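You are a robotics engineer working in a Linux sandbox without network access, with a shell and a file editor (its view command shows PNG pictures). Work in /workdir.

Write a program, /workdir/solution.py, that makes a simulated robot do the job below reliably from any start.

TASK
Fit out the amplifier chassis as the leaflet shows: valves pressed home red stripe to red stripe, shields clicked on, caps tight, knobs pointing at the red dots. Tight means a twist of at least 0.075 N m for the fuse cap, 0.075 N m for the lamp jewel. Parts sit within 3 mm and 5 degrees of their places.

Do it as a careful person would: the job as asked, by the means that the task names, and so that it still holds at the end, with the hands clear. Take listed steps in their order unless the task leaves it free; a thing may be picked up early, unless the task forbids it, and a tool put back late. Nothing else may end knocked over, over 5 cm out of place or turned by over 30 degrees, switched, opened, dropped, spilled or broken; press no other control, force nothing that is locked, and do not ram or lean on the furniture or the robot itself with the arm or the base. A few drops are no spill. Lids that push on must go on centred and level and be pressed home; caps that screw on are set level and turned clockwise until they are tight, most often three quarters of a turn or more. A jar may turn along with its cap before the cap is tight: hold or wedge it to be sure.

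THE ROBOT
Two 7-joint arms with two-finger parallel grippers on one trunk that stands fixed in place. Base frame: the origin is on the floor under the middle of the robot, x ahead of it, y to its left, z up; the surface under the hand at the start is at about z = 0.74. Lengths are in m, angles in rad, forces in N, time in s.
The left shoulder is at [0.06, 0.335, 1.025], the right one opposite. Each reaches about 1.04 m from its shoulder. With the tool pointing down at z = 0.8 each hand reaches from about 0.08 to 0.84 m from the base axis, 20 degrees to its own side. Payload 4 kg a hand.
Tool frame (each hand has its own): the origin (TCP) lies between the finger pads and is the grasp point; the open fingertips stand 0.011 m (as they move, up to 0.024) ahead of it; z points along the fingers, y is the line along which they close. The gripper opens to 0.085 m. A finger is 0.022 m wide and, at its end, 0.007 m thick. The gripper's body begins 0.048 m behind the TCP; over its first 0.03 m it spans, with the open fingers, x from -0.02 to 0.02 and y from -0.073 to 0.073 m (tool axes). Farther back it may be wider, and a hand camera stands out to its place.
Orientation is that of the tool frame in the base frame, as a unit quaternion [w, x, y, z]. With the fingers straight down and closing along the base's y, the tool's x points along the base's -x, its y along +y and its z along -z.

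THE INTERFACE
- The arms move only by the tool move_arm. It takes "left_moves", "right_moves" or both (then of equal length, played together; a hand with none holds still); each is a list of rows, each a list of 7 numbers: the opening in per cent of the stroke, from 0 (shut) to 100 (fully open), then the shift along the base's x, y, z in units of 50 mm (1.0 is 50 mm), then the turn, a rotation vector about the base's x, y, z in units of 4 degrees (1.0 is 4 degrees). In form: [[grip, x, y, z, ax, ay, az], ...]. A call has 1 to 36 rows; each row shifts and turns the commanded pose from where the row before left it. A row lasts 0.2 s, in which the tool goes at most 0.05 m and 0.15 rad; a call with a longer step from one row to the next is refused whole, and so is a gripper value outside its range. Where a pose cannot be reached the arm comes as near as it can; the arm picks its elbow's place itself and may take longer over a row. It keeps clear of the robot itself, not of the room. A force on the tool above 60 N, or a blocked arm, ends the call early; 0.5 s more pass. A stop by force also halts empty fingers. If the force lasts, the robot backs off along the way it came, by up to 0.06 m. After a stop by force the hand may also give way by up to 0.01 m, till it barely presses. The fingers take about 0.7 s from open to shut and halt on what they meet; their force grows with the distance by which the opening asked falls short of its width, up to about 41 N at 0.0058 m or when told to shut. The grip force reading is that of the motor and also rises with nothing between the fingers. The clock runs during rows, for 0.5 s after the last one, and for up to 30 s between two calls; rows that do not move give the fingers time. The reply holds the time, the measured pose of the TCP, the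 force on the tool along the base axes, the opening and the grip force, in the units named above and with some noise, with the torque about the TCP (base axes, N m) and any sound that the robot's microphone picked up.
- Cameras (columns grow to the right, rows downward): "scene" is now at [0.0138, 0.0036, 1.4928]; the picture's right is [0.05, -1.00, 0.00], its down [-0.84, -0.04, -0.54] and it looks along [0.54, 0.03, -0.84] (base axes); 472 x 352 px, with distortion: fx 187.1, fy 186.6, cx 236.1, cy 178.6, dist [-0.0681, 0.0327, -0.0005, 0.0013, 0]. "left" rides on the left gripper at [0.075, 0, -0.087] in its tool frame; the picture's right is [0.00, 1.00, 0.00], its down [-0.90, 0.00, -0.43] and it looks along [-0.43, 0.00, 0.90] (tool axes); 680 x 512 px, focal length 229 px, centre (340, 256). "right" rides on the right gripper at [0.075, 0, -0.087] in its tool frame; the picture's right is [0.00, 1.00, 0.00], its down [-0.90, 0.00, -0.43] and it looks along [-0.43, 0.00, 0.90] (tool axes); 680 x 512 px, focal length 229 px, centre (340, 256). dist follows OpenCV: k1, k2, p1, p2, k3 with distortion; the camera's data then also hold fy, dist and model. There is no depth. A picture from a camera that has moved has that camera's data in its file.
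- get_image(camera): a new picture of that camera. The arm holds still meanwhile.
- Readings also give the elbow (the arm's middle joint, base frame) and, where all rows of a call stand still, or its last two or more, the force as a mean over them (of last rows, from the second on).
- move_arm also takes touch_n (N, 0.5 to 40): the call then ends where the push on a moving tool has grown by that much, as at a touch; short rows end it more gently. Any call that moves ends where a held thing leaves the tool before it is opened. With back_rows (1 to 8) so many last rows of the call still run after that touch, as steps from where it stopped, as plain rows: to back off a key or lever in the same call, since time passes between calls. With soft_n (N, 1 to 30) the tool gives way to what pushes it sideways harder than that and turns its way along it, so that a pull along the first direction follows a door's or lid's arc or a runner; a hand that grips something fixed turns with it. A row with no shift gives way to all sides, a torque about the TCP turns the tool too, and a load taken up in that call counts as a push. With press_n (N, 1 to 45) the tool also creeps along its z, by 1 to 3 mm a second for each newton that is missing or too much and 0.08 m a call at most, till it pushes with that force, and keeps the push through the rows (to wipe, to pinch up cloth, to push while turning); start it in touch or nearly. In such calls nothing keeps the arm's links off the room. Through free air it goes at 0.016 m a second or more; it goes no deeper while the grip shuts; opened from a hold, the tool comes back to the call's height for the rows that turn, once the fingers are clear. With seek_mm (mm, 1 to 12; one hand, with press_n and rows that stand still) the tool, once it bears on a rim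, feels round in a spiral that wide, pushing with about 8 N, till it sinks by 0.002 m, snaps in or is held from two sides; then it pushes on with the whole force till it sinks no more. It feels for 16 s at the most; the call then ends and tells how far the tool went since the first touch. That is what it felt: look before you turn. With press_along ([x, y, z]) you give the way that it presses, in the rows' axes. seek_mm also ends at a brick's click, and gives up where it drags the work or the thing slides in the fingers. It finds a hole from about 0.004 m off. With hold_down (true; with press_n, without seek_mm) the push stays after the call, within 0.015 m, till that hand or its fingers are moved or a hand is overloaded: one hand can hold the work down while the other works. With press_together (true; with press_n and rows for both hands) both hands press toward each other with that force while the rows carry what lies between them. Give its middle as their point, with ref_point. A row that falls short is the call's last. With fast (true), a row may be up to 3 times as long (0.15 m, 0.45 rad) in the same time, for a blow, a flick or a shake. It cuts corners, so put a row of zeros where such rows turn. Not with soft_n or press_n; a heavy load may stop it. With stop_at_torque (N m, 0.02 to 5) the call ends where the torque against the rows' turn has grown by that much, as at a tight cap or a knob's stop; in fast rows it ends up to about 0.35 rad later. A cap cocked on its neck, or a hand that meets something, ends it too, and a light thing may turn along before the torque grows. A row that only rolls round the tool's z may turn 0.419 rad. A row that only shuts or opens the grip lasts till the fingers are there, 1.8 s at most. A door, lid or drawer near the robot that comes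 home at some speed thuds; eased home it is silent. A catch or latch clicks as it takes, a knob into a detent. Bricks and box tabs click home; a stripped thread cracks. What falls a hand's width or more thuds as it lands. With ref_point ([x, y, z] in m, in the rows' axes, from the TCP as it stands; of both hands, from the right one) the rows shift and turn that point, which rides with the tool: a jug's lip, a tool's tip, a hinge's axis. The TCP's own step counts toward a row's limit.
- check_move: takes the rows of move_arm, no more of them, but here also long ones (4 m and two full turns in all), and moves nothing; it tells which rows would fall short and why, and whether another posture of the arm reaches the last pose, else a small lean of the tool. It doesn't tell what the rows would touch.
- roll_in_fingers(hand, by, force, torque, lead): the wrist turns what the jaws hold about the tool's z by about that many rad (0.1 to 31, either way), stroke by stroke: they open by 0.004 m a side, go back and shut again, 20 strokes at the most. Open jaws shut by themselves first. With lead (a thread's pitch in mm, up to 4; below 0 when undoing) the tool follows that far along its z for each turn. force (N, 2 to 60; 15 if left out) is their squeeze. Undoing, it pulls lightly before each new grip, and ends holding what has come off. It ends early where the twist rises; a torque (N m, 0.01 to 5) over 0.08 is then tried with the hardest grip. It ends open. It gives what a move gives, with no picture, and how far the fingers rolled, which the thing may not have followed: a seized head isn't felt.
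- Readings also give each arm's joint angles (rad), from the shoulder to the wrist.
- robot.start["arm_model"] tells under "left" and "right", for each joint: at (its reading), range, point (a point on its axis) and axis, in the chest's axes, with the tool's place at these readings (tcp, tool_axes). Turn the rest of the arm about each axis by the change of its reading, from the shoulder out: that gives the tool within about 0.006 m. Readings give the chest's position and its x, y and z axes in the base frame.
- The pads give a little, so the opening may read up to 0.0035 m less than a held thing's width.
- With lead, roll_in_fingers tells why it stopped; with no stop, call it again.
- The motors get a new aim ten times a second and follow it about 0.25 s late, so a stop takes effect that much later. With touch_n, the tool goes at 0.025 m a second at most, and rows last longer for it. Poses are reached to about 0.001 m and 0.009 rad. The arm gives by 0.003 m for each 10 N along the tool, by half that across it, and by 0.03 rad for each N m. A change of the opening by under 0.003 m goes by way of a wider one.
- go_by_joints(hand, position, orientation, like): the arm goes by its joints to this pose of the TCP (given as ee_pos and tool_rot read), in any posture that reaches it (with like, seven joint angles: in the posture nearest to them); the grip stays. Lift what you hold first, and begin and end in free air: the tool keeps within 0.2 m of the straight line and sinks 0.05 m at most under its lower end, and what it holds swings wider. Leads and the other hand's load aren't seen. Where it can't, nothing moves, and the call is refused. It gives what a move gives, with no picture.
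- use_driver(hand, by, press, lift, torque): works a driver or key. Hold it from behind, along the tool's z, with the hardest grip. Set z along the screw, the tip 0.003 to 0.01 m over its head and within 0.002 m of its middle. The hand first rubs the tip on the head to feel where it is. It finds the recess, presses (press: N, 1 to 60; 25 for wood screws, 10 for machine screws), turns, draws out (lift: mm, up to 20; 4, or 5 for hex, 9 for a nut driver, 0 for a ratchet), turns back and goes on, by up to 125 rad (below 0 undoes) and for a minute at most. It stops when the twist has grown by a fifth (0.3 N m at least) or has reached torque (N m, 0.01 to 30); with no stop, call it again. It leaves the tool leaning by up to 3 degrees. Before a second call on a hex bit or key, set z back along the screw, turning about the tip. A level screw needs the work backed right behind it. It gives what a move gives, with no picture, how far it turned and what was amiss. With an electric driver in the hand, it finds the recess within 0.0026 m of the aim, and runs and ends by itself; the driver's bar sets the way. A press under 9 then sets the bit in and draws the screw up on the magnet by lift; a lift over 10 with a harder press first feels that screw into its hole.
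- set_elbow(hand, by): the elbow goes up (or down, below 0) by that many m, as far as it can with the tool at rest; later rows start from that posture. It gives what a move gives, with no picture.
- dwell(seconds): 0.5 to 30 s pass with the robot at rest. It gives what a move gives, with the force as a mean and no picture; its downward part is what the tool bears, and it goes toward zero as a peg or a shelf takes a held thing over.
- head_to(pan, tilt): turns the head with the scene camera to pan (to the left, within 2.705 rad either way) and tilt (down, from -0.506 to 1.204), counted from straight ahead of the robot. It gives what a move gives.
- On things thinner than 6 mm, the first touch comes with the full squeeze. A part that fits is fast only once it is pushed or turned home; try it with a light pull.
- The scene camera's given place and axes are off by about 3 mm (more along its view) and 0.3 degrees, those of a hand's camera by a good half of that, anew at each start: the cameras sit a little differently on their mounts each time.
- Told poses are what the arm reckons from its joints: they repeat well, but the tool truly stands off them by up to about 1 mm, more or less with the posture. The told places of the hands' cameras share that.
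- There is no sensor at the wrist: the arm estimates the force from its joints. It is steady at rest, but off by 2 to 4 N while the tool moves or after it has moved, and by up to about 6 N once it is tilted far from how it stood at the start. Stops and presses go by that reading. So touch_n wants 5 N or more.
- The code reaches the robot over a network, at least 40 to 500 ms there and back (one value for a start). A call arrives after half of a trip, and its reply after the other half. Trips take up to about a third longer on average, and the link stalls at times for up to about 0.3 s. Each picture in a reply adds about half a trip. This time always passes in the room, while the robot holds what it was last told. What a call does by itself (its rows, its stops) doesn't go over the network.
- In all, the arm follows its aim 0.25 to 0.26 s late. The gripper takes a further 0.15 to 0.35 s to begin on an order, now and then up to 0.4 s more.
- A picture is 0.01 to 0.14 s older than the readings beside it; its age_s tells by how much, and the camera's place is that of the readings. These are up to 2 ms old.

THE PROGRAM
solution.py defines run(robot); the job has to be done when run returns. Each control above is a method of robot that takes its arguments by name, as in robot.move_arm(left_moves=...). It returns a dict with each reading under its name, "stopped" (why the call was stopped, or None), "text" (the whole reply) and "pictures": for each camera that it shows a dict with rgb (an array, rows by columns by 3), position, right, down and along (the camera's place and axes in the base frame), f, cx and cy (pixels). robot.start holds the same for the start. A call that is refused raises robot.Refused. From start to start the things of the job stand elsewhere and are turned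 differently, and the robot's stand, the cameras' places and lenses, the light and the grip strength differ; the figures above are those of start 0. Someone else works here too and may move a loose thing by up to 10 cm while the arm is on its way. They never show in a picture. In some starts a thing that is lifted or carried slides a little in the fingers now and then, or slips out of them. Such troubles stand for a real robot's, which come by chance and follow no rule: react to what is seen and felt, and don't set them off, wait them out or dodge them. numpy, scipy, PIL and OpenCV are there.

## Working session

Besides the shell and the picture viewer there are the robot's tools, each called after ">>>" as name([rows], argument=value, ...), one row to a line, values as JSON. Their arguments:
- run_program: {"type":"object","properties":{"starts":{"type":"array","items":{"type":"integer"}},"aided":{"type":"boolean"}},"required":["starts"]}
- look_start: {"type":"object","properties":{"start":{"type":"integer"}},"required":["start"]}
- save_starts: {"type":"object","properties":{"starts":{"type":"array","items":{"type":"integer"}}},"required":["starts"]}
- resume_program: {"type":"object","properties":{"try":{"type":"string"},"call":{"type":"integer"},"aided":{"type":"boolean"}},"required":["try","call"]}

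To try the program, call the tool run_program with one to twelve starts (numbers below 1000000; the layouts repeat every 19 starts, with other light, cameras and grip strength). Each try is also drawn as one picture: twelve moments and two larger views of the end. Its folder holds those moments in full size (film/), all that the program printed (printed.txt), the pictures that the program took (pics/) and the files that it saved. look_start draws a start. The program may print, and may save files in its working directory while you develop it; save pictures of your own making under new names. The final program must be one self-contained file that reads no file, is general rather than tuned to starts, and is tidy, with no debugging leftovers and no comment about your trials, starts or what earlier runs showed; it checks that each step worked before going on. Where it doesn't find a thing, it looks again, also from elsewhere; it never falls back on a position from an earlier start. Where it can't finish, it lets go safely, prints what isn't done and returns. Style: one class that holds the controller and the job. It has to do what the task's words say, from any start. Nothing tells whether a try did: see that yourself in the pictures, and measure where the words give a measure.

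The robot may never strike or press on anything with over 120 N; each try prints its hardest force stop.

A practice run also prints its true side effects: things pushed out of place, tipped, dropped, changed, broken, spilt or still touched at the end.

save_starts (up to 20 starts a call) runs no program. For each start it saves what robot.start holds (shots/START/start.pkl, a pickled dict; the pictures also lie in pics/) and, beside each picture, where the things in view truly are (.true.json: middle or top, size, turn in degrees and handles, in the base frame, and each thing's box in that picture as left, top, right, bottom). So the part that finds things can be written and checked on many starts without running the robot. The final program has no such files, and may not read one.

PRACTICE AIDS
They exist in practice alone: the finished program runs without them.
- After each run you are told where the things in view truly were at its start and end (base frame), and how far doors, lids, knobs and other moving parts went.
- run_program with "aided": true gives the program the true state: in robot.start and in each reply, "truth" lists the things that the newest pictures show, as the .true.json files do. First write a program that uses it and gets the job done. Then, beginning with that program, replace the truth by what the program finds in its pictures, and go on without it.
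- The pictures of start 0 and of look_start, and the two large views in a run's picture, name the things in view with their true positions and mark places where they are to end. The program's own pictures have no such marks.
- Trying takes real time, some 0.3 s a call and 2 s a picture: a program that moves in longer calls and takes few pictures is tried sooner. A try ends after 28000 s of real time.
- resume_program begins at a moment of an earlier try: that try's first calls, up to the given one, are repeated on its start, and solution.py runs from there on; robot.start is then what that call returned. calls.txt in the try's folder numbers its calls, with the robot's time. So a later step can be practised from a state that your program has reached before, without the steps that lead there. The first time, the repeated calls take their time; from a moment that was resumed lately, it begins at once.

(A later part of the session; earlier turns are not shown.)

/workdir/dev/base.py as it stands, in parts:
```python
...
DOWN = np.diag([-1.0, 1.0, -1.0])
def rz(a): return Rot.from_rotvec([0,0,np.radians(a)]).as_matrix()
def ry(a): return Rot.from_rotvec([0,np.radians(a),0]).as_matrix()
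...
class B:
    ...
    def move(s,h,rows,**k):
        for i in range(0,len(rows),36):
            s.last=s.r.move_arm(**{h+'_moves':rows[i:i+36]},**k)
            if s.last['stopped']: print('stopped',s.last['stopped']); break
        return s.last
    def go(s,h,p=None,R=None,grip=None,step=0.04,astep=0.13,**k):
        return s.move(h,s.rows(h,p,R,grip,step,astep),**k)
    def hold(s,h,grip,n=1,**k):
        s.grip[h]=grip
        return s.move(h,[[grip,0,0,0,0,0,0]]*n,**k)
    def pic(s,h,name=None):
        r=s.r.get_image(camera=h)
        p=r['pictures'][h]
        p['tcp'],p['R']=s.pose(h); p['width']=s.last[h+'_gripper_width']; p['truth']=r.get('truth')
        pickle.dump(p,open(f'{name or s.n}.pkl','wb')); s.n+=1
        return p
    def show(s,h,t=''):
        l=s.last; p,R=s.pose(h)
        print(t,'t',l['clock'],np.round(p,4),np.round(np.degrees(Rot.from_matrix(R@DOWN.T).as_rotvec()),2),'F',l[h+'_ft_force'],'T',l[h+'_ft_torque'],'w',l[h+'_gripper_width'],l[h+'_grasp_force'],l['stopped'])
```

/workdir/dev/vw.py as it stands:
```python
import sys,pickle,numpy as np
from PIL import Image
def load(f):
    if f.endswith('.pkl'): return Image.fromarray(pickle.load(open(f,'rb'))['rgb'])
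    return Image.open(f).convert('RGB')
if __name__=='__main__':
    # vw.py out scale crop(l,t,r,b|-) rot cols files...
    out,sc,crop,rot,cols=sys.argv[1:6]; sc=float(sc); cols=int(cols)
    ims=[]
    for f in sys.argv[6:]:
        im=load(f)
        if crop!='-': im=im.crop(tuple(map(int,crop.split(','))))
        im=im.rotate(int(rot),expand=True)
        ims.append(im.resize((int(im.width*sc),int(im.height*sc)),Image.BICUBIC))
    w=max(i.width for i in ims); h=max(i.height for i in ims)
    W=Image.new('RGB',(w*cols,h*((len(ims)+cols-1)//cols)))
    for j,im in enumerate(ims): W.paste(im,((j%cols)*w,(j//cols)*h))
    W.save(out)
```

View /workdir/v/a.png

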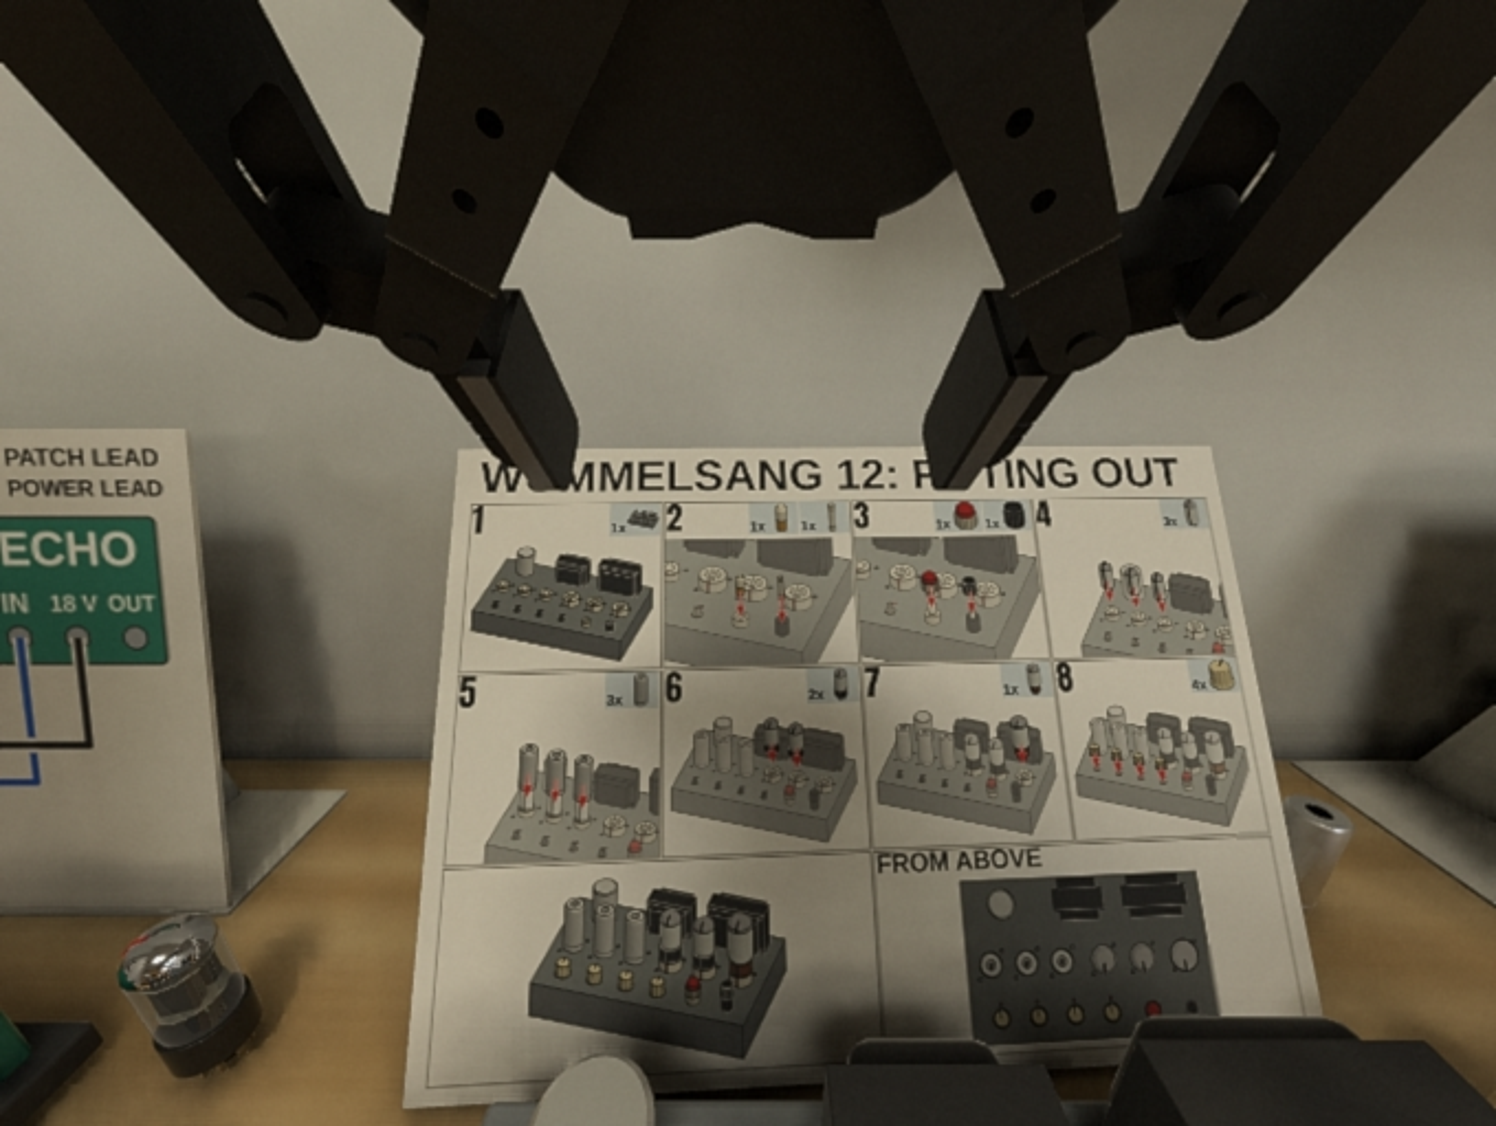

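View /workdir/v/c.png

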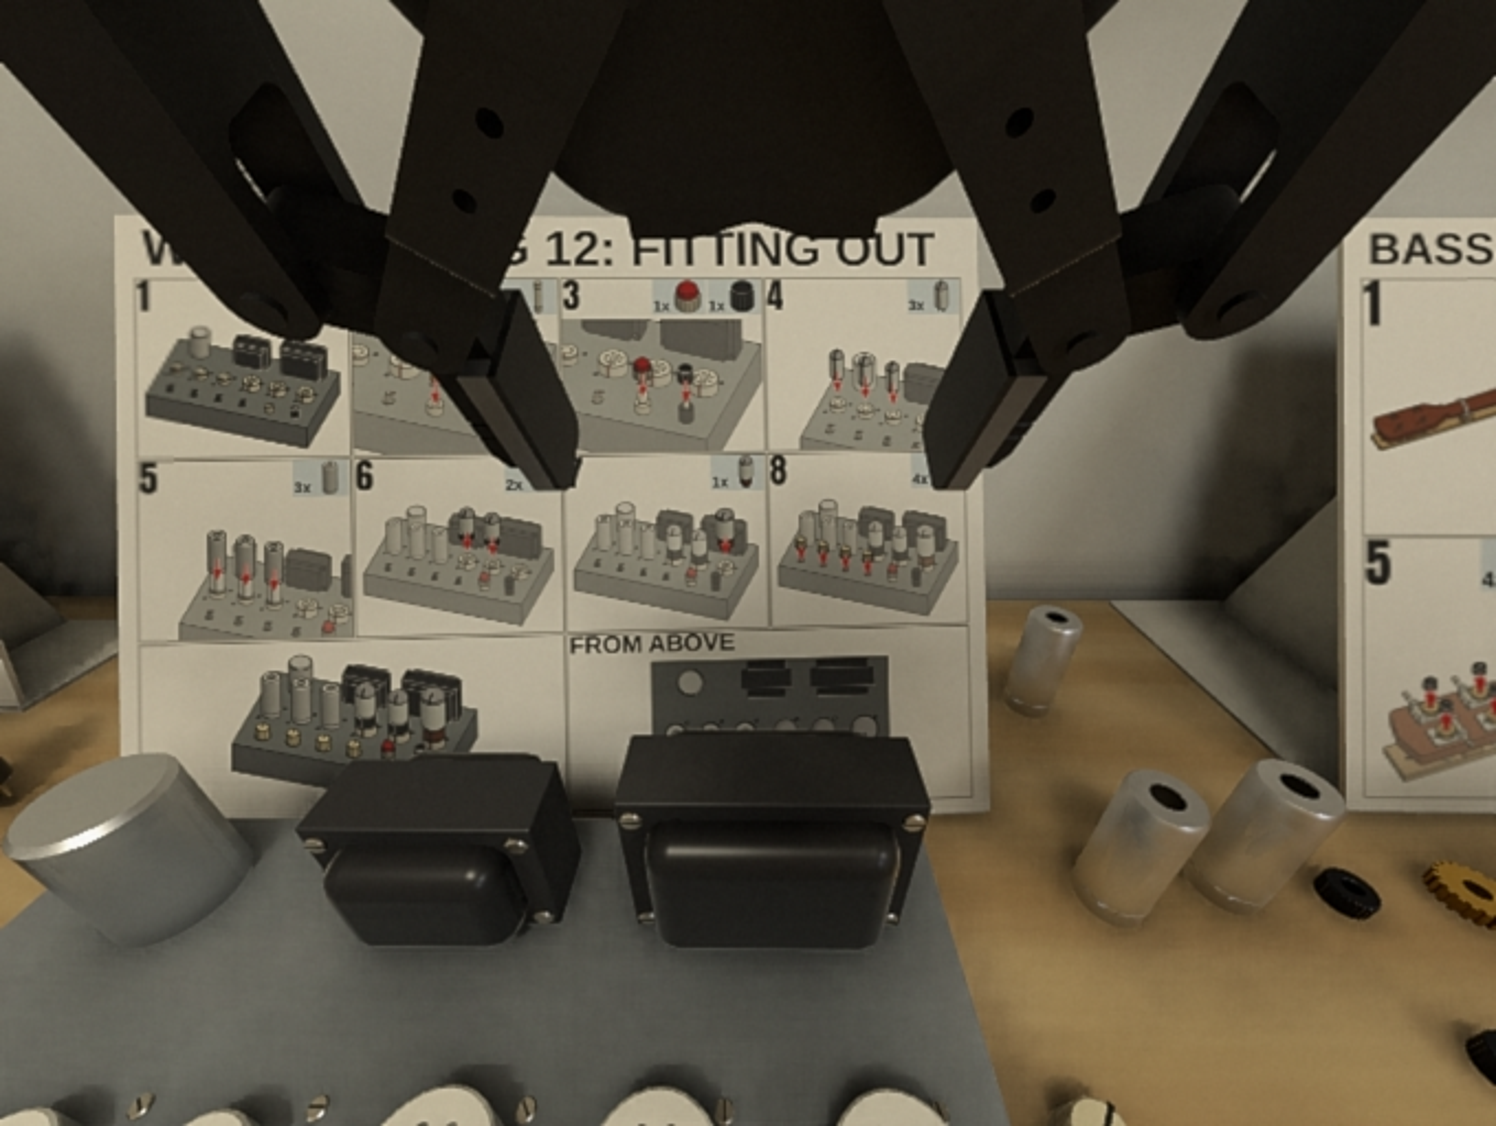

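```bash
cd /workdir; R=runs/003_start0; python3 dev/vw.py v/a.png 2.6 60,0,620,380 180 1 $R/ch1.pkl;  python3 dev/vw.py v/b.png 2.6 60,0,620,380 180 1 $R/ch2.pkl; python3 dev/vw.py v/c.png 2.6 60,0,620,380 180 1 $R/rack.pkl; python3 dev/vw.py v/d.png 2 140,80,540,380 180 2 $R/kn.pkl $R/kn2.pkl $R/bulb.pkl $R/fuse.pkl
```

```text
(no output)
```

View /workdir/v/a.png

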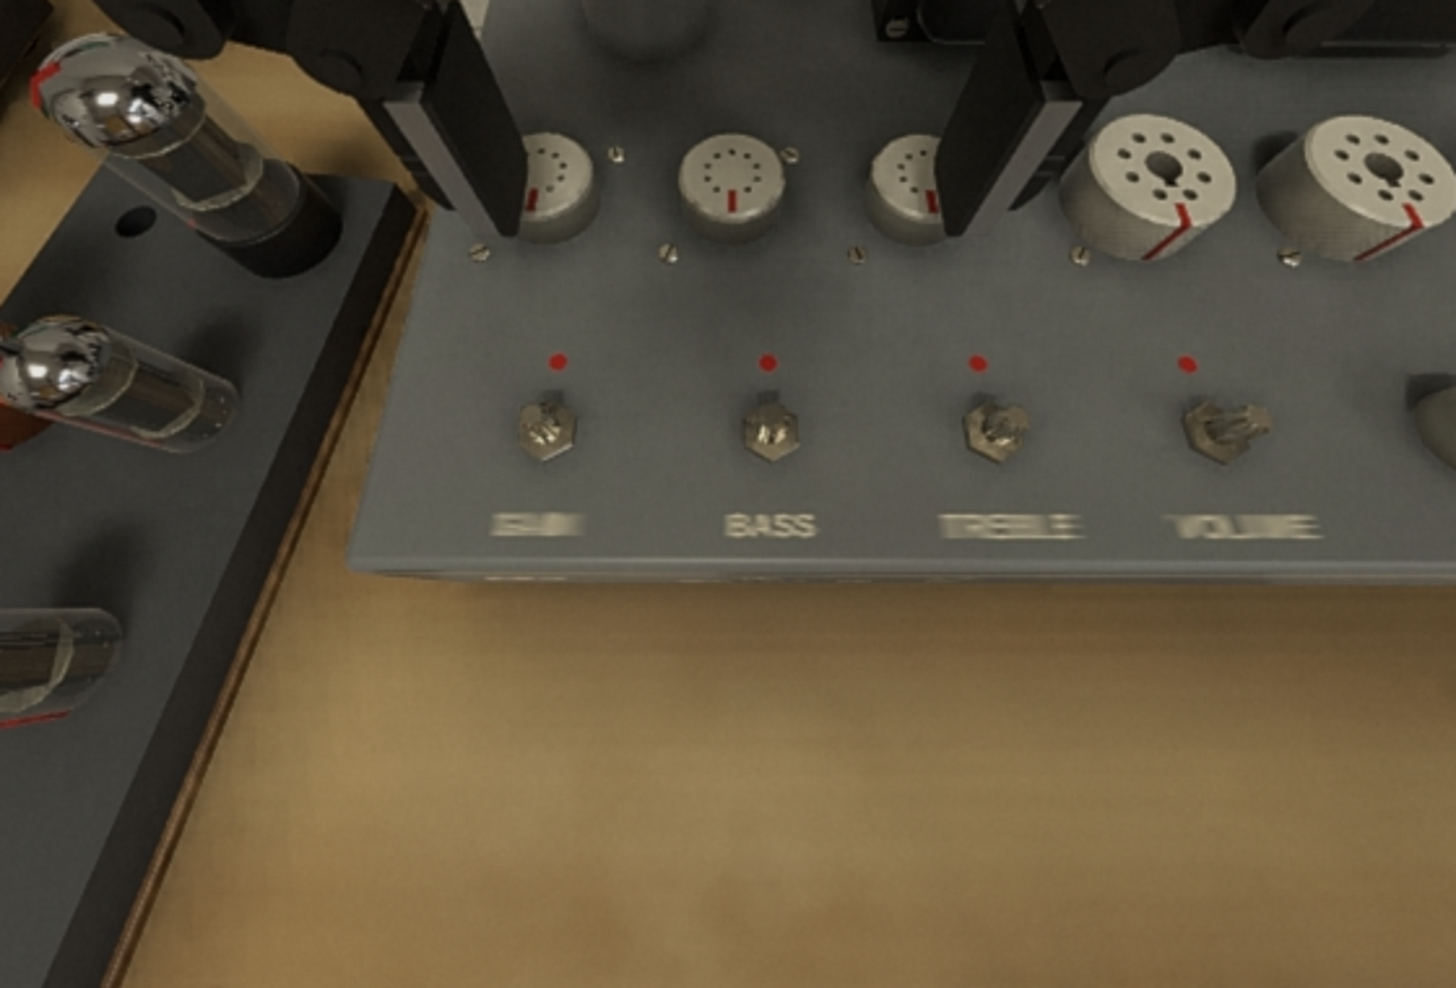

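View /workdir/v/b.png

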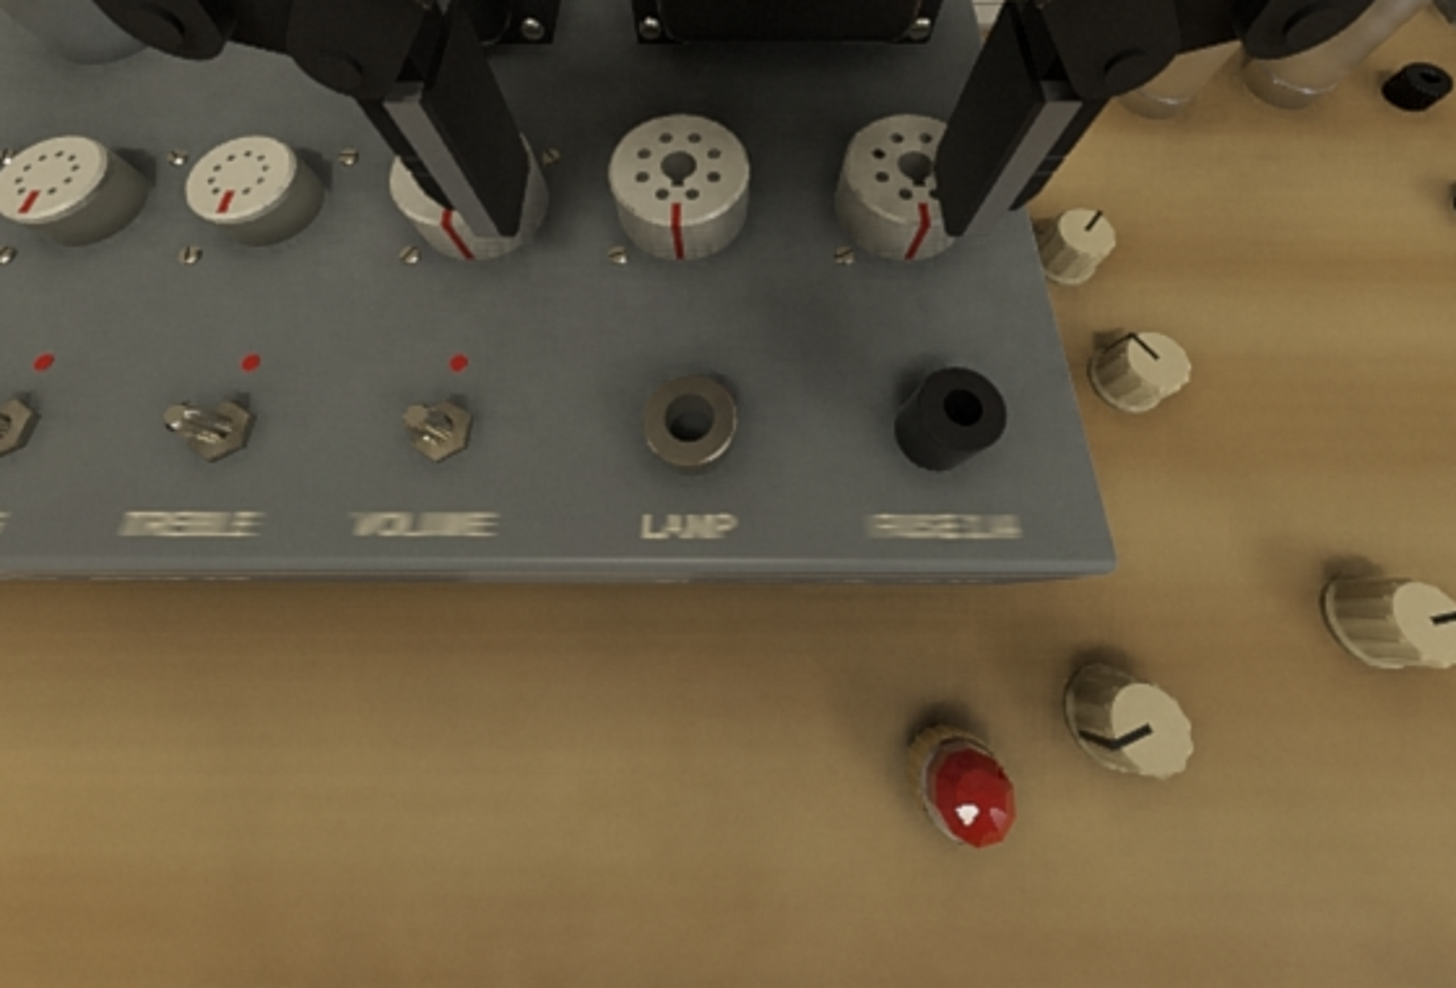

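View /workdir/v/c.png

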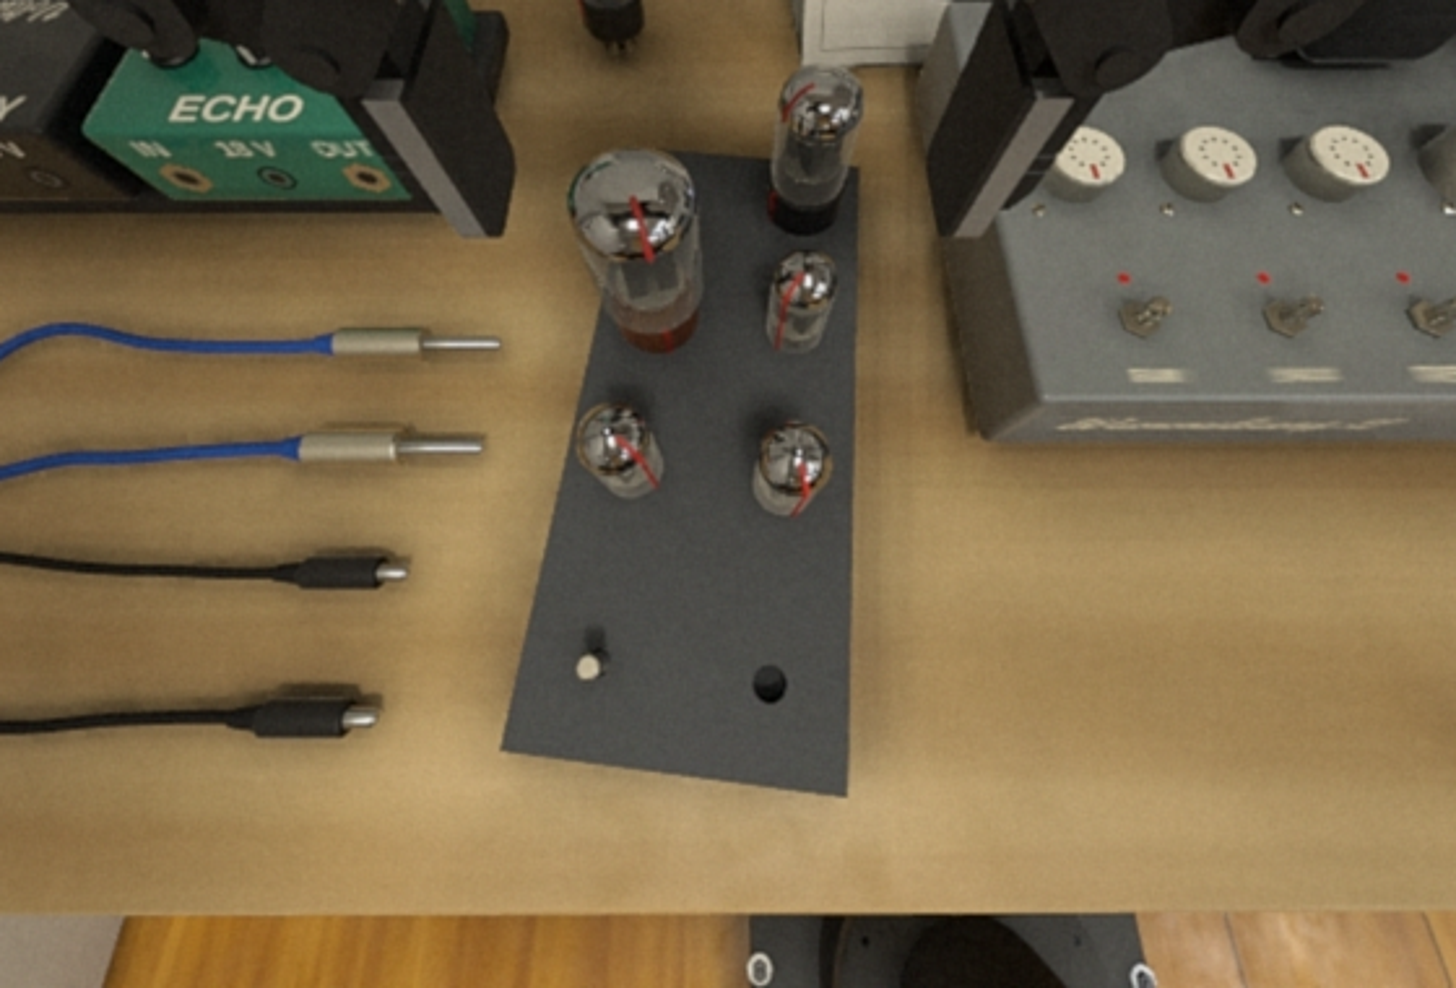

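View /workdir/v/d.png

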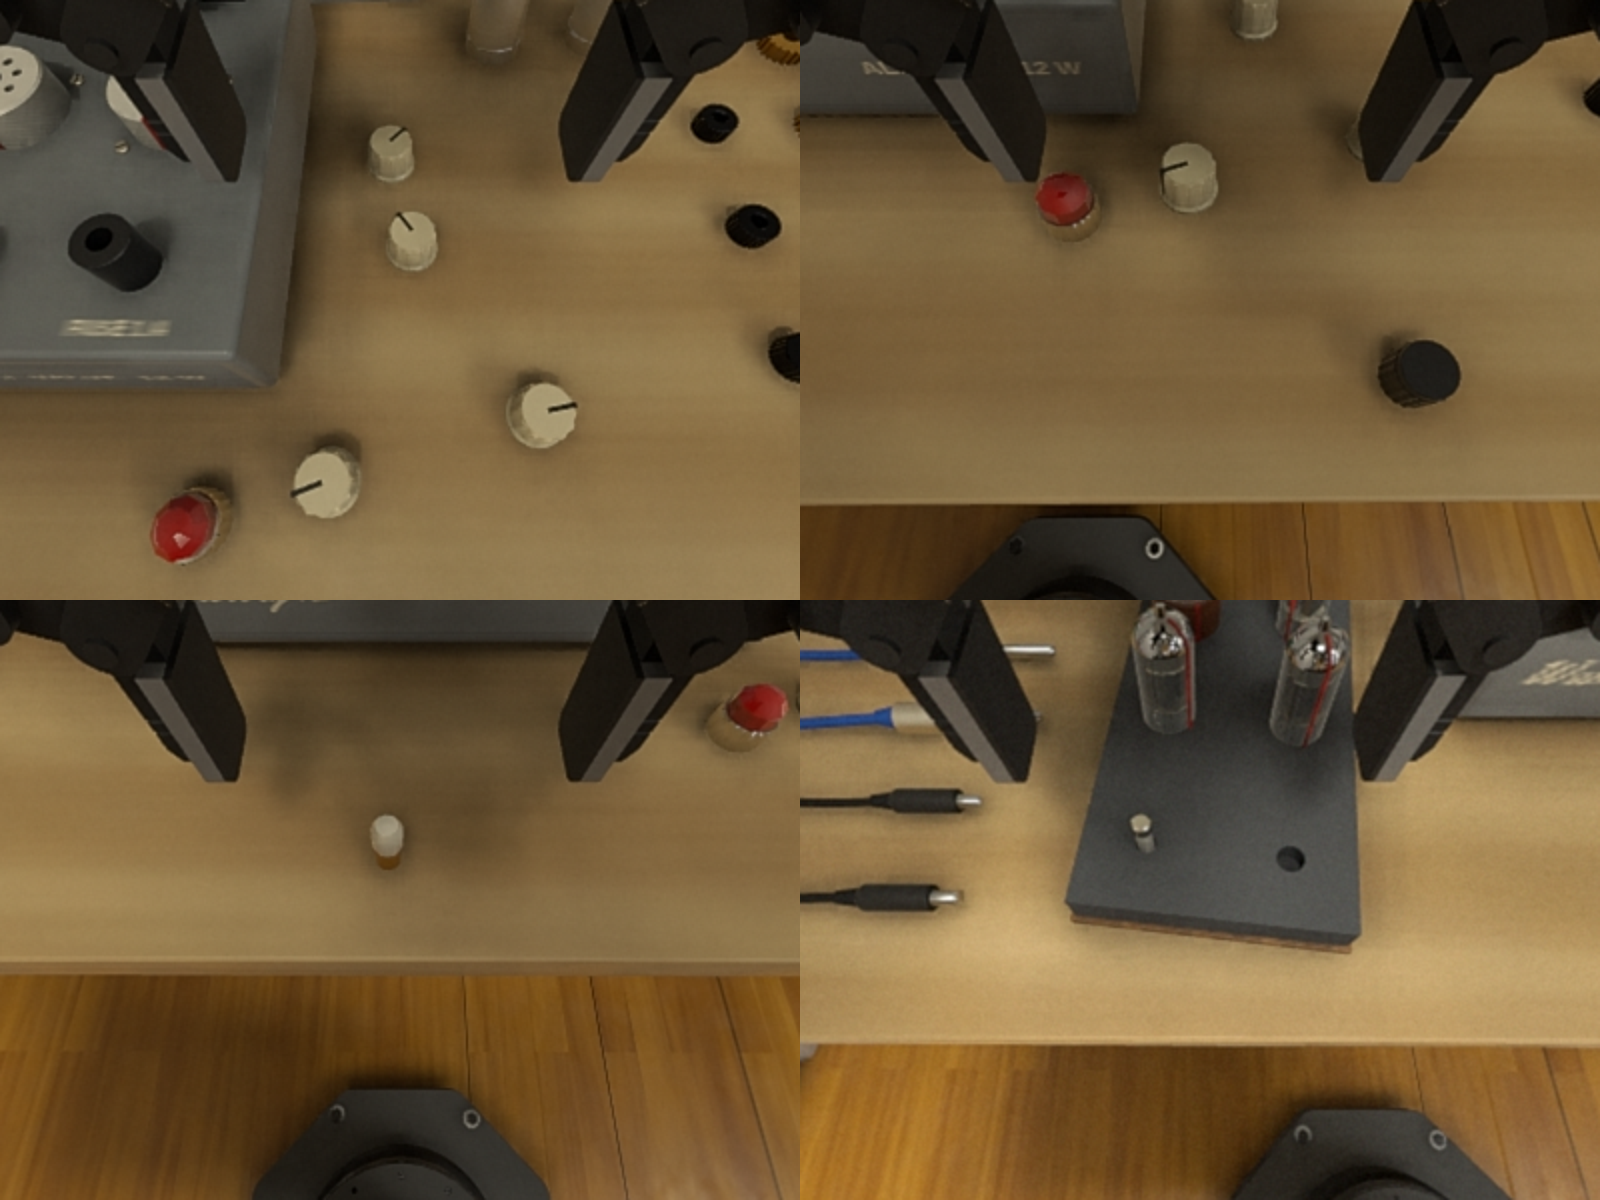

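```bash
cd /workdir; cat > dev/e2.py <<'EOF'
def run(robot):
    b=B(robot)
    b.go('left',[0.40,0.40,1.05],rz(30)@DOWN)
    h='right'
    b.go(h,[0.5,0.0,0.90],DOWN); b.show(h,'a')
    for i in range(3): b.hold(h,100); b.show(h,'hold')
    for i in range(3):
        b.move(h,[[100,0.5,0,0,0,0,0]]); b.show(h,'+25mm'); b.last=robot.dwell(seconds=0.5); b.show(h,'dwell')
        b.move(h,[[100,-0.5,0,0,0,0,0]]); b.show(h,'-25mm')
    for i in range(4):
        b.move(h,[[100,0.004,0,0,0,0,0]]); b.show(h,'+0.2mm')
    k=0
    for yaw in [0,60,120,180,240]:
        for p in ([0.5,-0.09,0.86],[0.49,0.0,0.90],[0.5,0.08,0.86]):
            b.go(h,[0.48,p[1],0.92],rz(yaw)@DOWN)
            b.go(h,p,rz(yaw)@DOWN); b.hold(h,100,2); b.show(h,f'y{yaw}'); print(b.last[h+'_joint angles'], b.last.get(h+" joints allow a turn about the tool's z of"))
            b.pic(h,f'c{k}'); k+=1
    b.go(h,[0.45,0,0.93],rz(120)@DOWN)
    b.go(h,[0.45,0,0.93],rz(0)@DOWN)
    for p in ([0.43,-0.09,0.80],[0.43,0.0,0.80],[0.43,0.08,0.80]):
        b.go(h,p,ry(-35)@DOWN); b.hold(h,100,2); b.show(h); b.pic(h,f'c{k}'); k+=1
    b.go(h,[0.40,0,0.93],DOWN)
    for g in (100,80,60,40,30,20,10,0):
        b.hold(h,g,3); b.show(h,f'g{g}'); b.pic(h,f'g{g}')
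    print(robot.check_move(right_moves=[[100,7,-5,-3,0,0,0]])['text'])
    print(robot.check_move(right_moves=[[100,0,0,0,0,0,-30]])['text'])
    r=robot.check_move(right_moves=[[100,0,0,0,0,-20,0]]); print(r)
EOF
cat dev/base.py dev/e2.py > solution.py; python3 -c "import torch" ; pip list 2>/dev/null | head -40; which gcc g++ cc; lscpu | grep -E "Model name|Flags" | cut -c1-1500
```

```text
Traceback (most recent call last):
  File "<string>", line 1, in <module>
    import torch
ModuleNotFoundError: No module named 'torch'
which: no gcc in (/usr/local/sbin:/usr/local/bin:/usr/sbin:/usr/bin:/sbin:/bin)
which: no g++ in (/usr/local/sbin:/usr/local/bin:/usr/sbin:/usr/bin:/sbin:/bin)
which: no cc in (/usr/local/sbin:/usr/local/bin:/usr/sbin:/usr/bin:/sbin:/bin)
bash: lscpu: command not found
```

>>> run_program(starts=[0])

```text
start 0: the program ran to its end; ended at 109 s after 109 calls; force stops 0; side effects: va chassis is still touched; picture: runs/004_start0/film.png
truly, at the start (base frame, m): fuse middle [0.36, 0.288, 0.76], turned -96.0 degrees; pilot bulb middle [0.331, 0.006, 0.753], turned -172.0 degrees; fuse cap middle [0.329, -0.244, 0.749], turned -155.0 degrees; lamp jewel middle [0.387, -0.133, 0.751], turned 12.0 degrees; small valve middle [0.471, 0.223, 0.782], turned -131.0 degrees; small valve middle [0.419, 0.281, 0.782], turned -36.0 degrees; small valve middle [0.413, 0.23, 0.782], turned -76.0 degrees; valve shield middle [0.728, -0.268, 0.773], turned -94.0 degrees; valve shield middle [0.617, -0.303, 0.773], turned 28.0 degrees; valve shield middle [0.612, -0.249, 0.773], turned 105.0 degrees; power valve middle [0.65, 0.306, 0.781], turned -165.0 degrees; power valve middle [0.528, 0.217, 0.787], turned -151.0 degrees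; rectifier valve middle [0.476, 0.275, 0.794], turned -71.0 degrees; amplifier knob middle [0.489, -0.204, 0.748], turned -55.0 degrees; amplifier knob middle [0.534, -0.195, 0.748], turned -132.0 degrees; amplifier knob middle [0.422, -0.249, 0.748], turned -169.0 degrees
truly, at the end (base frame, m): pilot bulb middle [0.331, 0.006, 0.753], turned -172.0 degrees; fuse cap middle [0.329, -0.244, 0.749], turned -155.0 degrees; lamp jewel middle [0.387, -0.133, 0.751], turned 12.0 degrees; small valve middle [0.471, 0.223, 0.782], turned -131.0 degrees; small valve middle [0.419, 0.281, 0.782], turned -36.0 degrees; small valve middle [0.413, 0.23, 0.782], turned -76.0 degrees; valve shield middle [0.728, -0.268, 0.773], turned -94.0 degrees; valve shield middle [0.617, -0.303, 0.773], turned 28.0 degrees; valve shield middle [0.612, -0.249, 0.773], turned 105.0 degrees; power valve middle [0.65, 0.306, 0.781], turned -165.0 degrees; power valve middle [0.528, 0.217, 0.787], turned -151.0 degrees; rectifier valve middle [0.476, 0.275, 0.794], turned -71.0 degrees; amplifier knob middle [0.489, -0.204, 0.748], turned -55.0 degrees; amplifier knob middle [0.534, -0.195, 0.748], turned -132.0 degrees; amplifier knob middle [0.422, -0.249, 0.748], turned -169.0 degrees; amplifier knob middle [0.4, -0.175, 0.748], turned 20.0 degrees
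] [6.109, 0.0]
 t 84.0 [ 0.4291 -0.0876  0.8072] [  1.05 -35.17   0.35] F [-0.3, 0.9, 12.0] T [0.41, 0.1, 0.1] w 0.0868 3.9 None
stopped stopped in row 3 (right hand): the held thing left the tool; the commanded pose is now the measured one
 t 86.8 [ 0.4254 -0.0589  0.8059] [ -1.4  -35.16   0.  ] F [-2.3, -0.2, 1.6] T [0.21, 0.1, 0.12] w 0.0856 1.2 None
 t 89.8 [0.4278 0.0776 0.8059] [ -1.4  -35.16  -0.23] F [-11.1, -8.7, 14.5] T [-0.46, -0.06, -0.32] w 0.0868 4.5 None
stopped stopped in row 2 (right hand): the held thing left the tool; the commanded pose is now the measured one
g100 t 92.7 [0.4275 0.0708 0.8118] [ -1.04 -31.21  -0.35] F [0.4, 0.5, -1.2] T [0.02, 0.08, -0.07] w 0.0852 0.0 None
g80 t 94.8 [0.4264 0.0722 0.8131] [ -0.23 -31.32  -0.12] F [0.6, 3.7, 1.6] T [-0.07, 0.3, -0.09] w 0.0688 1.6 None
g60 t 97.1 [0.4238 0.0734 0.8165] [  0.   -31.43   0.12] F [-4.0, 2.5, 7.9] T [0.14, 0.33, 0.01] w 0.0499 1.9 None
g40 t 99.6 [0.423  0.0744 0.8185] [ -0.12 -31.1    0.  ] F [-7.1, 1.0, 8.2] T [0.21, 0.01, 0.15] w 0.0343 2.5 None
stopped stopped in row 1 (right hand): the held thing left the tool; the commanded pose is now the measured one
g30 t 101.3 [0.4232 0.0742 0.8197] [  0.   -31.1   -0.12] F [0.7, -0.8, -1.6] T [0.14, 0.09, 0.11] w 0.024 0.1 stopped in row 1 (right hand): the held thing left the tool; the commanded pose is now the measured one
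g20 t 103.3 [0.4231 0.0745 0.82  ] [  0.   -31.21  -0.23] F [-1.8, 0.7, 0.8] T [-0.01, -0.13, 0.02] w 0.0173 0.2 None
g10 t 106.0 [0.4225 0.0737 0.8196] [ -0.12 -31.32  -0.12] F [-1.1, -0.6, 0.5] T [0.04, -0.11, 0.02] w 0.0089 0.1 None
stopped stopped in row 2 (right hand): the held thing left the tool; the commanded pose is now the measured one
g0 t 108.0 [0.4226 0.0741 0.8193] [ -0.12 -31.21  -0.23] F [-1.2, 0.4, -1.5] T [0.1, -0.13, 0.01] w 0.0 19.2 stopped in row 2 (right hand): the held thing left the tool; the commanded pose is now the measured one
every row is in reach
every row is in reach
{'stopped': None, 'text': "right hand would fall short: row 1 (row 1: the arm would meet the robot's body; short by 0.0 m and 0.244 rad; no clear posture reaches the last pose from here; it does with the tool turned by [0.0, 0.262, 0.0] rad about the base axes)", 'right hand would fall short': "row 1 (row 1: the arm would meet the robot's body; short by 0.0 m and 0.244 rad; no clear posture reaches the last pose from here; it does with the tool turned by [0.0, 0.262, 0.0] rad about the base axes)", 'pictures': {}}
```

View /workdir/v/a.png

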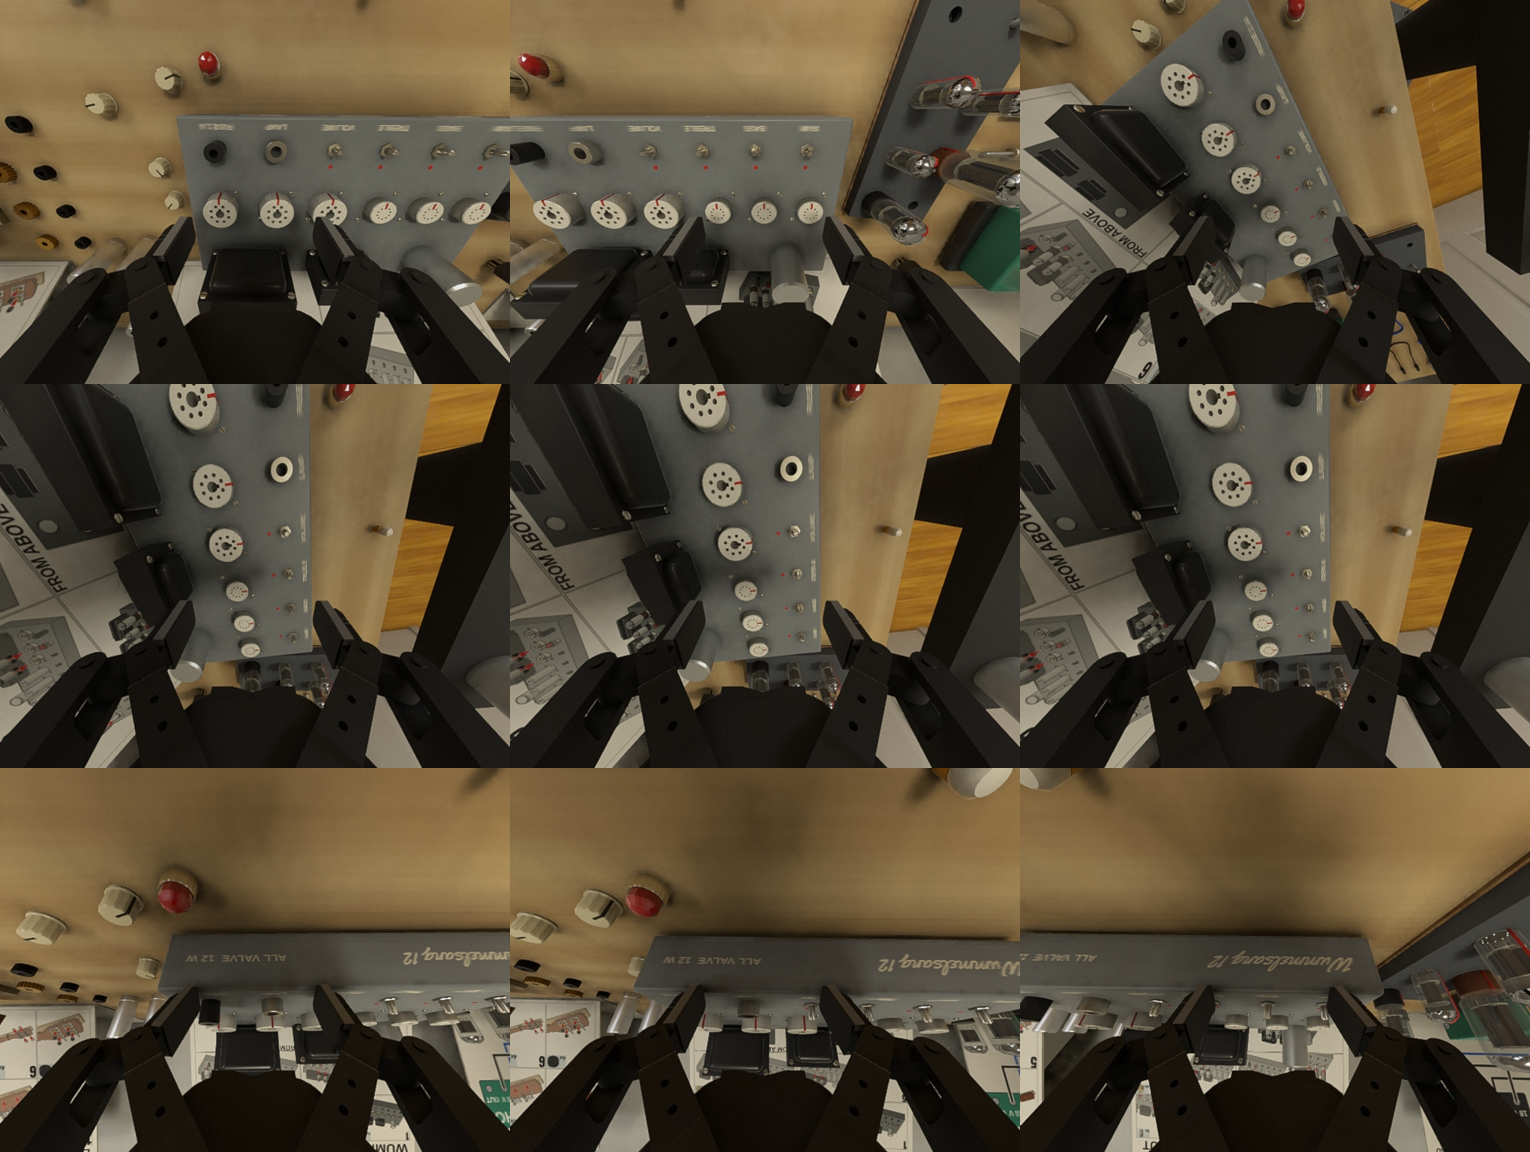

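```bash
cd /workdir; cat > dev/geo.py <<'EOF'
import numpy as np, pickle, cv2, json
from scipy.spatial.transform import Rotation as Rot
np.set_printoptions(precision=4,suppress=True,linewidth=170)
def L(f): return pickle.load(open(f,'rb'))
def axes(p): return np.stack([p['right'],p['down'],p['along']],1)
def ray(p,u,v): 
    d=axes(p)@np.array([(u-p['cx'])/p['f'],(v-p['cy'])/p['f'],1]); return d/np.linalg.norm(d)
def proj(p,X):
    c=(np.asarray(X)-p['position'])@axes(p)
    return c[...,:2]/c[...,2:]*p['f']+[p['cx'],p['cy']]
def tri(obs):
    A=np.zeros((3,3));b=np.zeros(3)
    for p,u,v in obs:
        d=ray(p,u,v);M=np.eye(3)-np.outer(d,d);A+=M;b+=M@p['position']
    return np.linalg.solve(A,b)
def onz(p,u,v,z):
    d=ray(p,u,v); return p['position']+d*(z-p['position'][2])/d[2]
def ortho(p,z,x0,x1,y0,y1,res):
    xs=np.arange(x1,x0,-res); ys=np.arange(y1,y0,-res)
    X=np.stack(np.broadcast_arrays(xs[:,None],ys[None,:],z),-1)
    uv=proj(p,X).astype(np.float32)
    return cv2.remap(p['rgb'],uv[...,0],uv[...,1],cv2.INTER_CUBIC)
EOF
cat > /tmp/t.py <<'EOF'
import sys; sys.path.insert(0,'/workdir/dev')
from geo import *
a=L('runs/003_start0/ch1.pkl'); b=L('runs/003_start0/ch2.pkl')
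f=lambda p,u,v:(p,620-u/2.6-.5,380-v/2.6-.5)
for n,u,v in [('dot2',(768,363),(44,362)),('dot3',(978,364),(251,362)),('dot4',(1187,364),(459,363)),('s2',(732,173),(52,172)),('s3',(929,173),(243,172)),('o2',(1383,166),(678,165)),('sh3',(1014,414),(178,415)),('sh4',(1256,418),(418,414)),('nut4',(1218,433),(437,432))]:
    print(n,tri([f(a,*u),f(b,*v)]))
print(onz(*f(a,348,565),0.782),onz(*f(b,1113,565),0.782))
for k in (0,1,2,3,4,5,6):
    p=L(f'runs/004_start0/c{k}.pkl'); print(p['R'].T@(p['position']-p['tcp']), (p['R'].T@axes(p)).ravel())
for i in range(6):
    s=L(f'shots/{i}/start.pkl')
    for h in ('left','right'):
        p=s['pictures'][h]; q=s[h+'_tool_rot']; R=Rot.from_quat(q[1:]+q[:1]).as_matrix()
        print(i,h,p['f'],p['cx'],p['cy'],p['rgb'].shape,R.T@(p['position']-s[h+'_ee_pos']),R.T@p['along'], 'dist' in p)
EOF
python3 /tmp/t.py
```

```text
dot2 [0.4722 0.071  0.7949]
dot3 [0.4721 0.0249 0.7951]
dot4 [ 0.4721 -0.0211  0.795 ]
s2 [0.5155 0.0789 0.8063]
s3 [0.5151 0.0331 0.807 ]
o2 [ 0.5144 -0.069   0.8103]
sh3 [0.4569 0.0251 0.8067]
sh4 [ 0.4567 -0.0211  0.8067]
nut4 [ 0.456  -0.0207  0.7972]
[0.4318 0.1594 0.782 ] [ 0.4316 -0.1612  0.782 ]
[ 0.0755 -0.     -0.0872] [-0.0008 -0.9024 -0.4308  1.     -0.0016  0.0012 -0.0018 -0.4308  0.9024]
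[ 0.0757 -0.0001 -0.0871] [-0.0004 -0.9018 -0.432   1.     -0.0011  0.0015 -0.0018 -0.432   0.9018]
[ 0.0756  0.0003 -0.0874] [-0.0013 -0.9029 -0.4299  1.     -0.0017  0.0005 -0.0012 -0.4299  0.9029]
[ 0.0752  0.0001 -0.0874] [-0.     -0.9024 -0.4311  1.     -0.0001  0.0003 -0.0004 -0.4311  0.9023]
[ 0.075   0.     -0.0872] [ 0.     -0.9024 -0.4309  0.9999 -0.0006  0.0013 -0.0013 -0.4309  0.9024]
[ 0.0752  0.0005 -0.0874] [-0.0015 -0.9027 -0.4304  1.     -0.002   0.0006 -0.0013 -0.4303  0.9027]
[ 0.0749  0.0004 -0.0875] [-0.0008 -0.9022 -0.4313  1.     -0.0001 -0.002   0.0018 -0.4313  0.9022]
0 left 228.9 340.0 256.0 (512, 680, 3) [ 0.0757 -0.0002 -0.0881] [-0.4306  0.0014  0.9025] False
0 right 228.9 340.0 256.0 (512, 680, 3) [ 0.0753 -0.0001 -0.0874] [-0.4315  0.0006  0.9021] False
1 left 228.9 340.0 256.0 (512, 680, 3) [ 0.075  -0.0011 -0.0885] [-0.4296  0.0006  0.9031] False
1 right 228.9 340.0 256.0 (512, 680, 3) [ 0.0753 -0.0006 -0.0873] [-0.4307  0.0008  0.9024] False
2 left 228.9 340.0 256.0 (512, 680, 3) [ 0.0746  0.     -0.0882] [-0.431  -0.0007  0.9024] False
2 right 228.9 340.0 256.0 (512, 680, 3) [ 0.0748 -0.0001 -0.0873] [-0.4307 -0.0004  0.9025] False
3 left 228.9 340.0 256.0 (512, 680, 3) [ 0.0751  0.0004 -0.0882] [-0.4315  0.0007  0.9022] False
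3 right 228.9 340.0 256.0 (512, 680, 3) [ 0.0753  0.0004 -0.0872] [-0.4325  0.0002  0.9017] False
4 left 228.9 340.0 256.0 (512, 680, 3) [ 0.0752 -0.0005 -0.0881] [-0.4318  0.0016  0.9019] False
4 right 228.9 340.0 256.0 (512, 680, 3) [ 0.0754 -0.0004 -0.0873] [-0.4311  0.0013  0.9024] False
5 left 228.9 340.0 256.0 (512, 680, 3) [ 0.0747  0.0006 -0.088 ] [-0.431  -0.0008  0.9024] False
5 right 228.9 340.0 256.0 (512, 680, 3) [ 0.0746  0.0001 -0.0874] [-0.4313 -0.0002  0.9021] False
```

```bash
cd /workdir; python3 dev/vw.py v/a.png 2.5 190,270,490,430 0 2 shots/{0,1,2,3,6,15}/pics/000_right.png;  python3 dev/vw.py v/b.png 2 220,230,460,430 0 3 runs/004_start0/g{80,60,40,20,10,0}.pkl; python3 dev/vw.py v/c.png 3.5 130,130,560,330 180 1 runs/004_start0/c{15,17}.pkl
```

```text
(no output)
```

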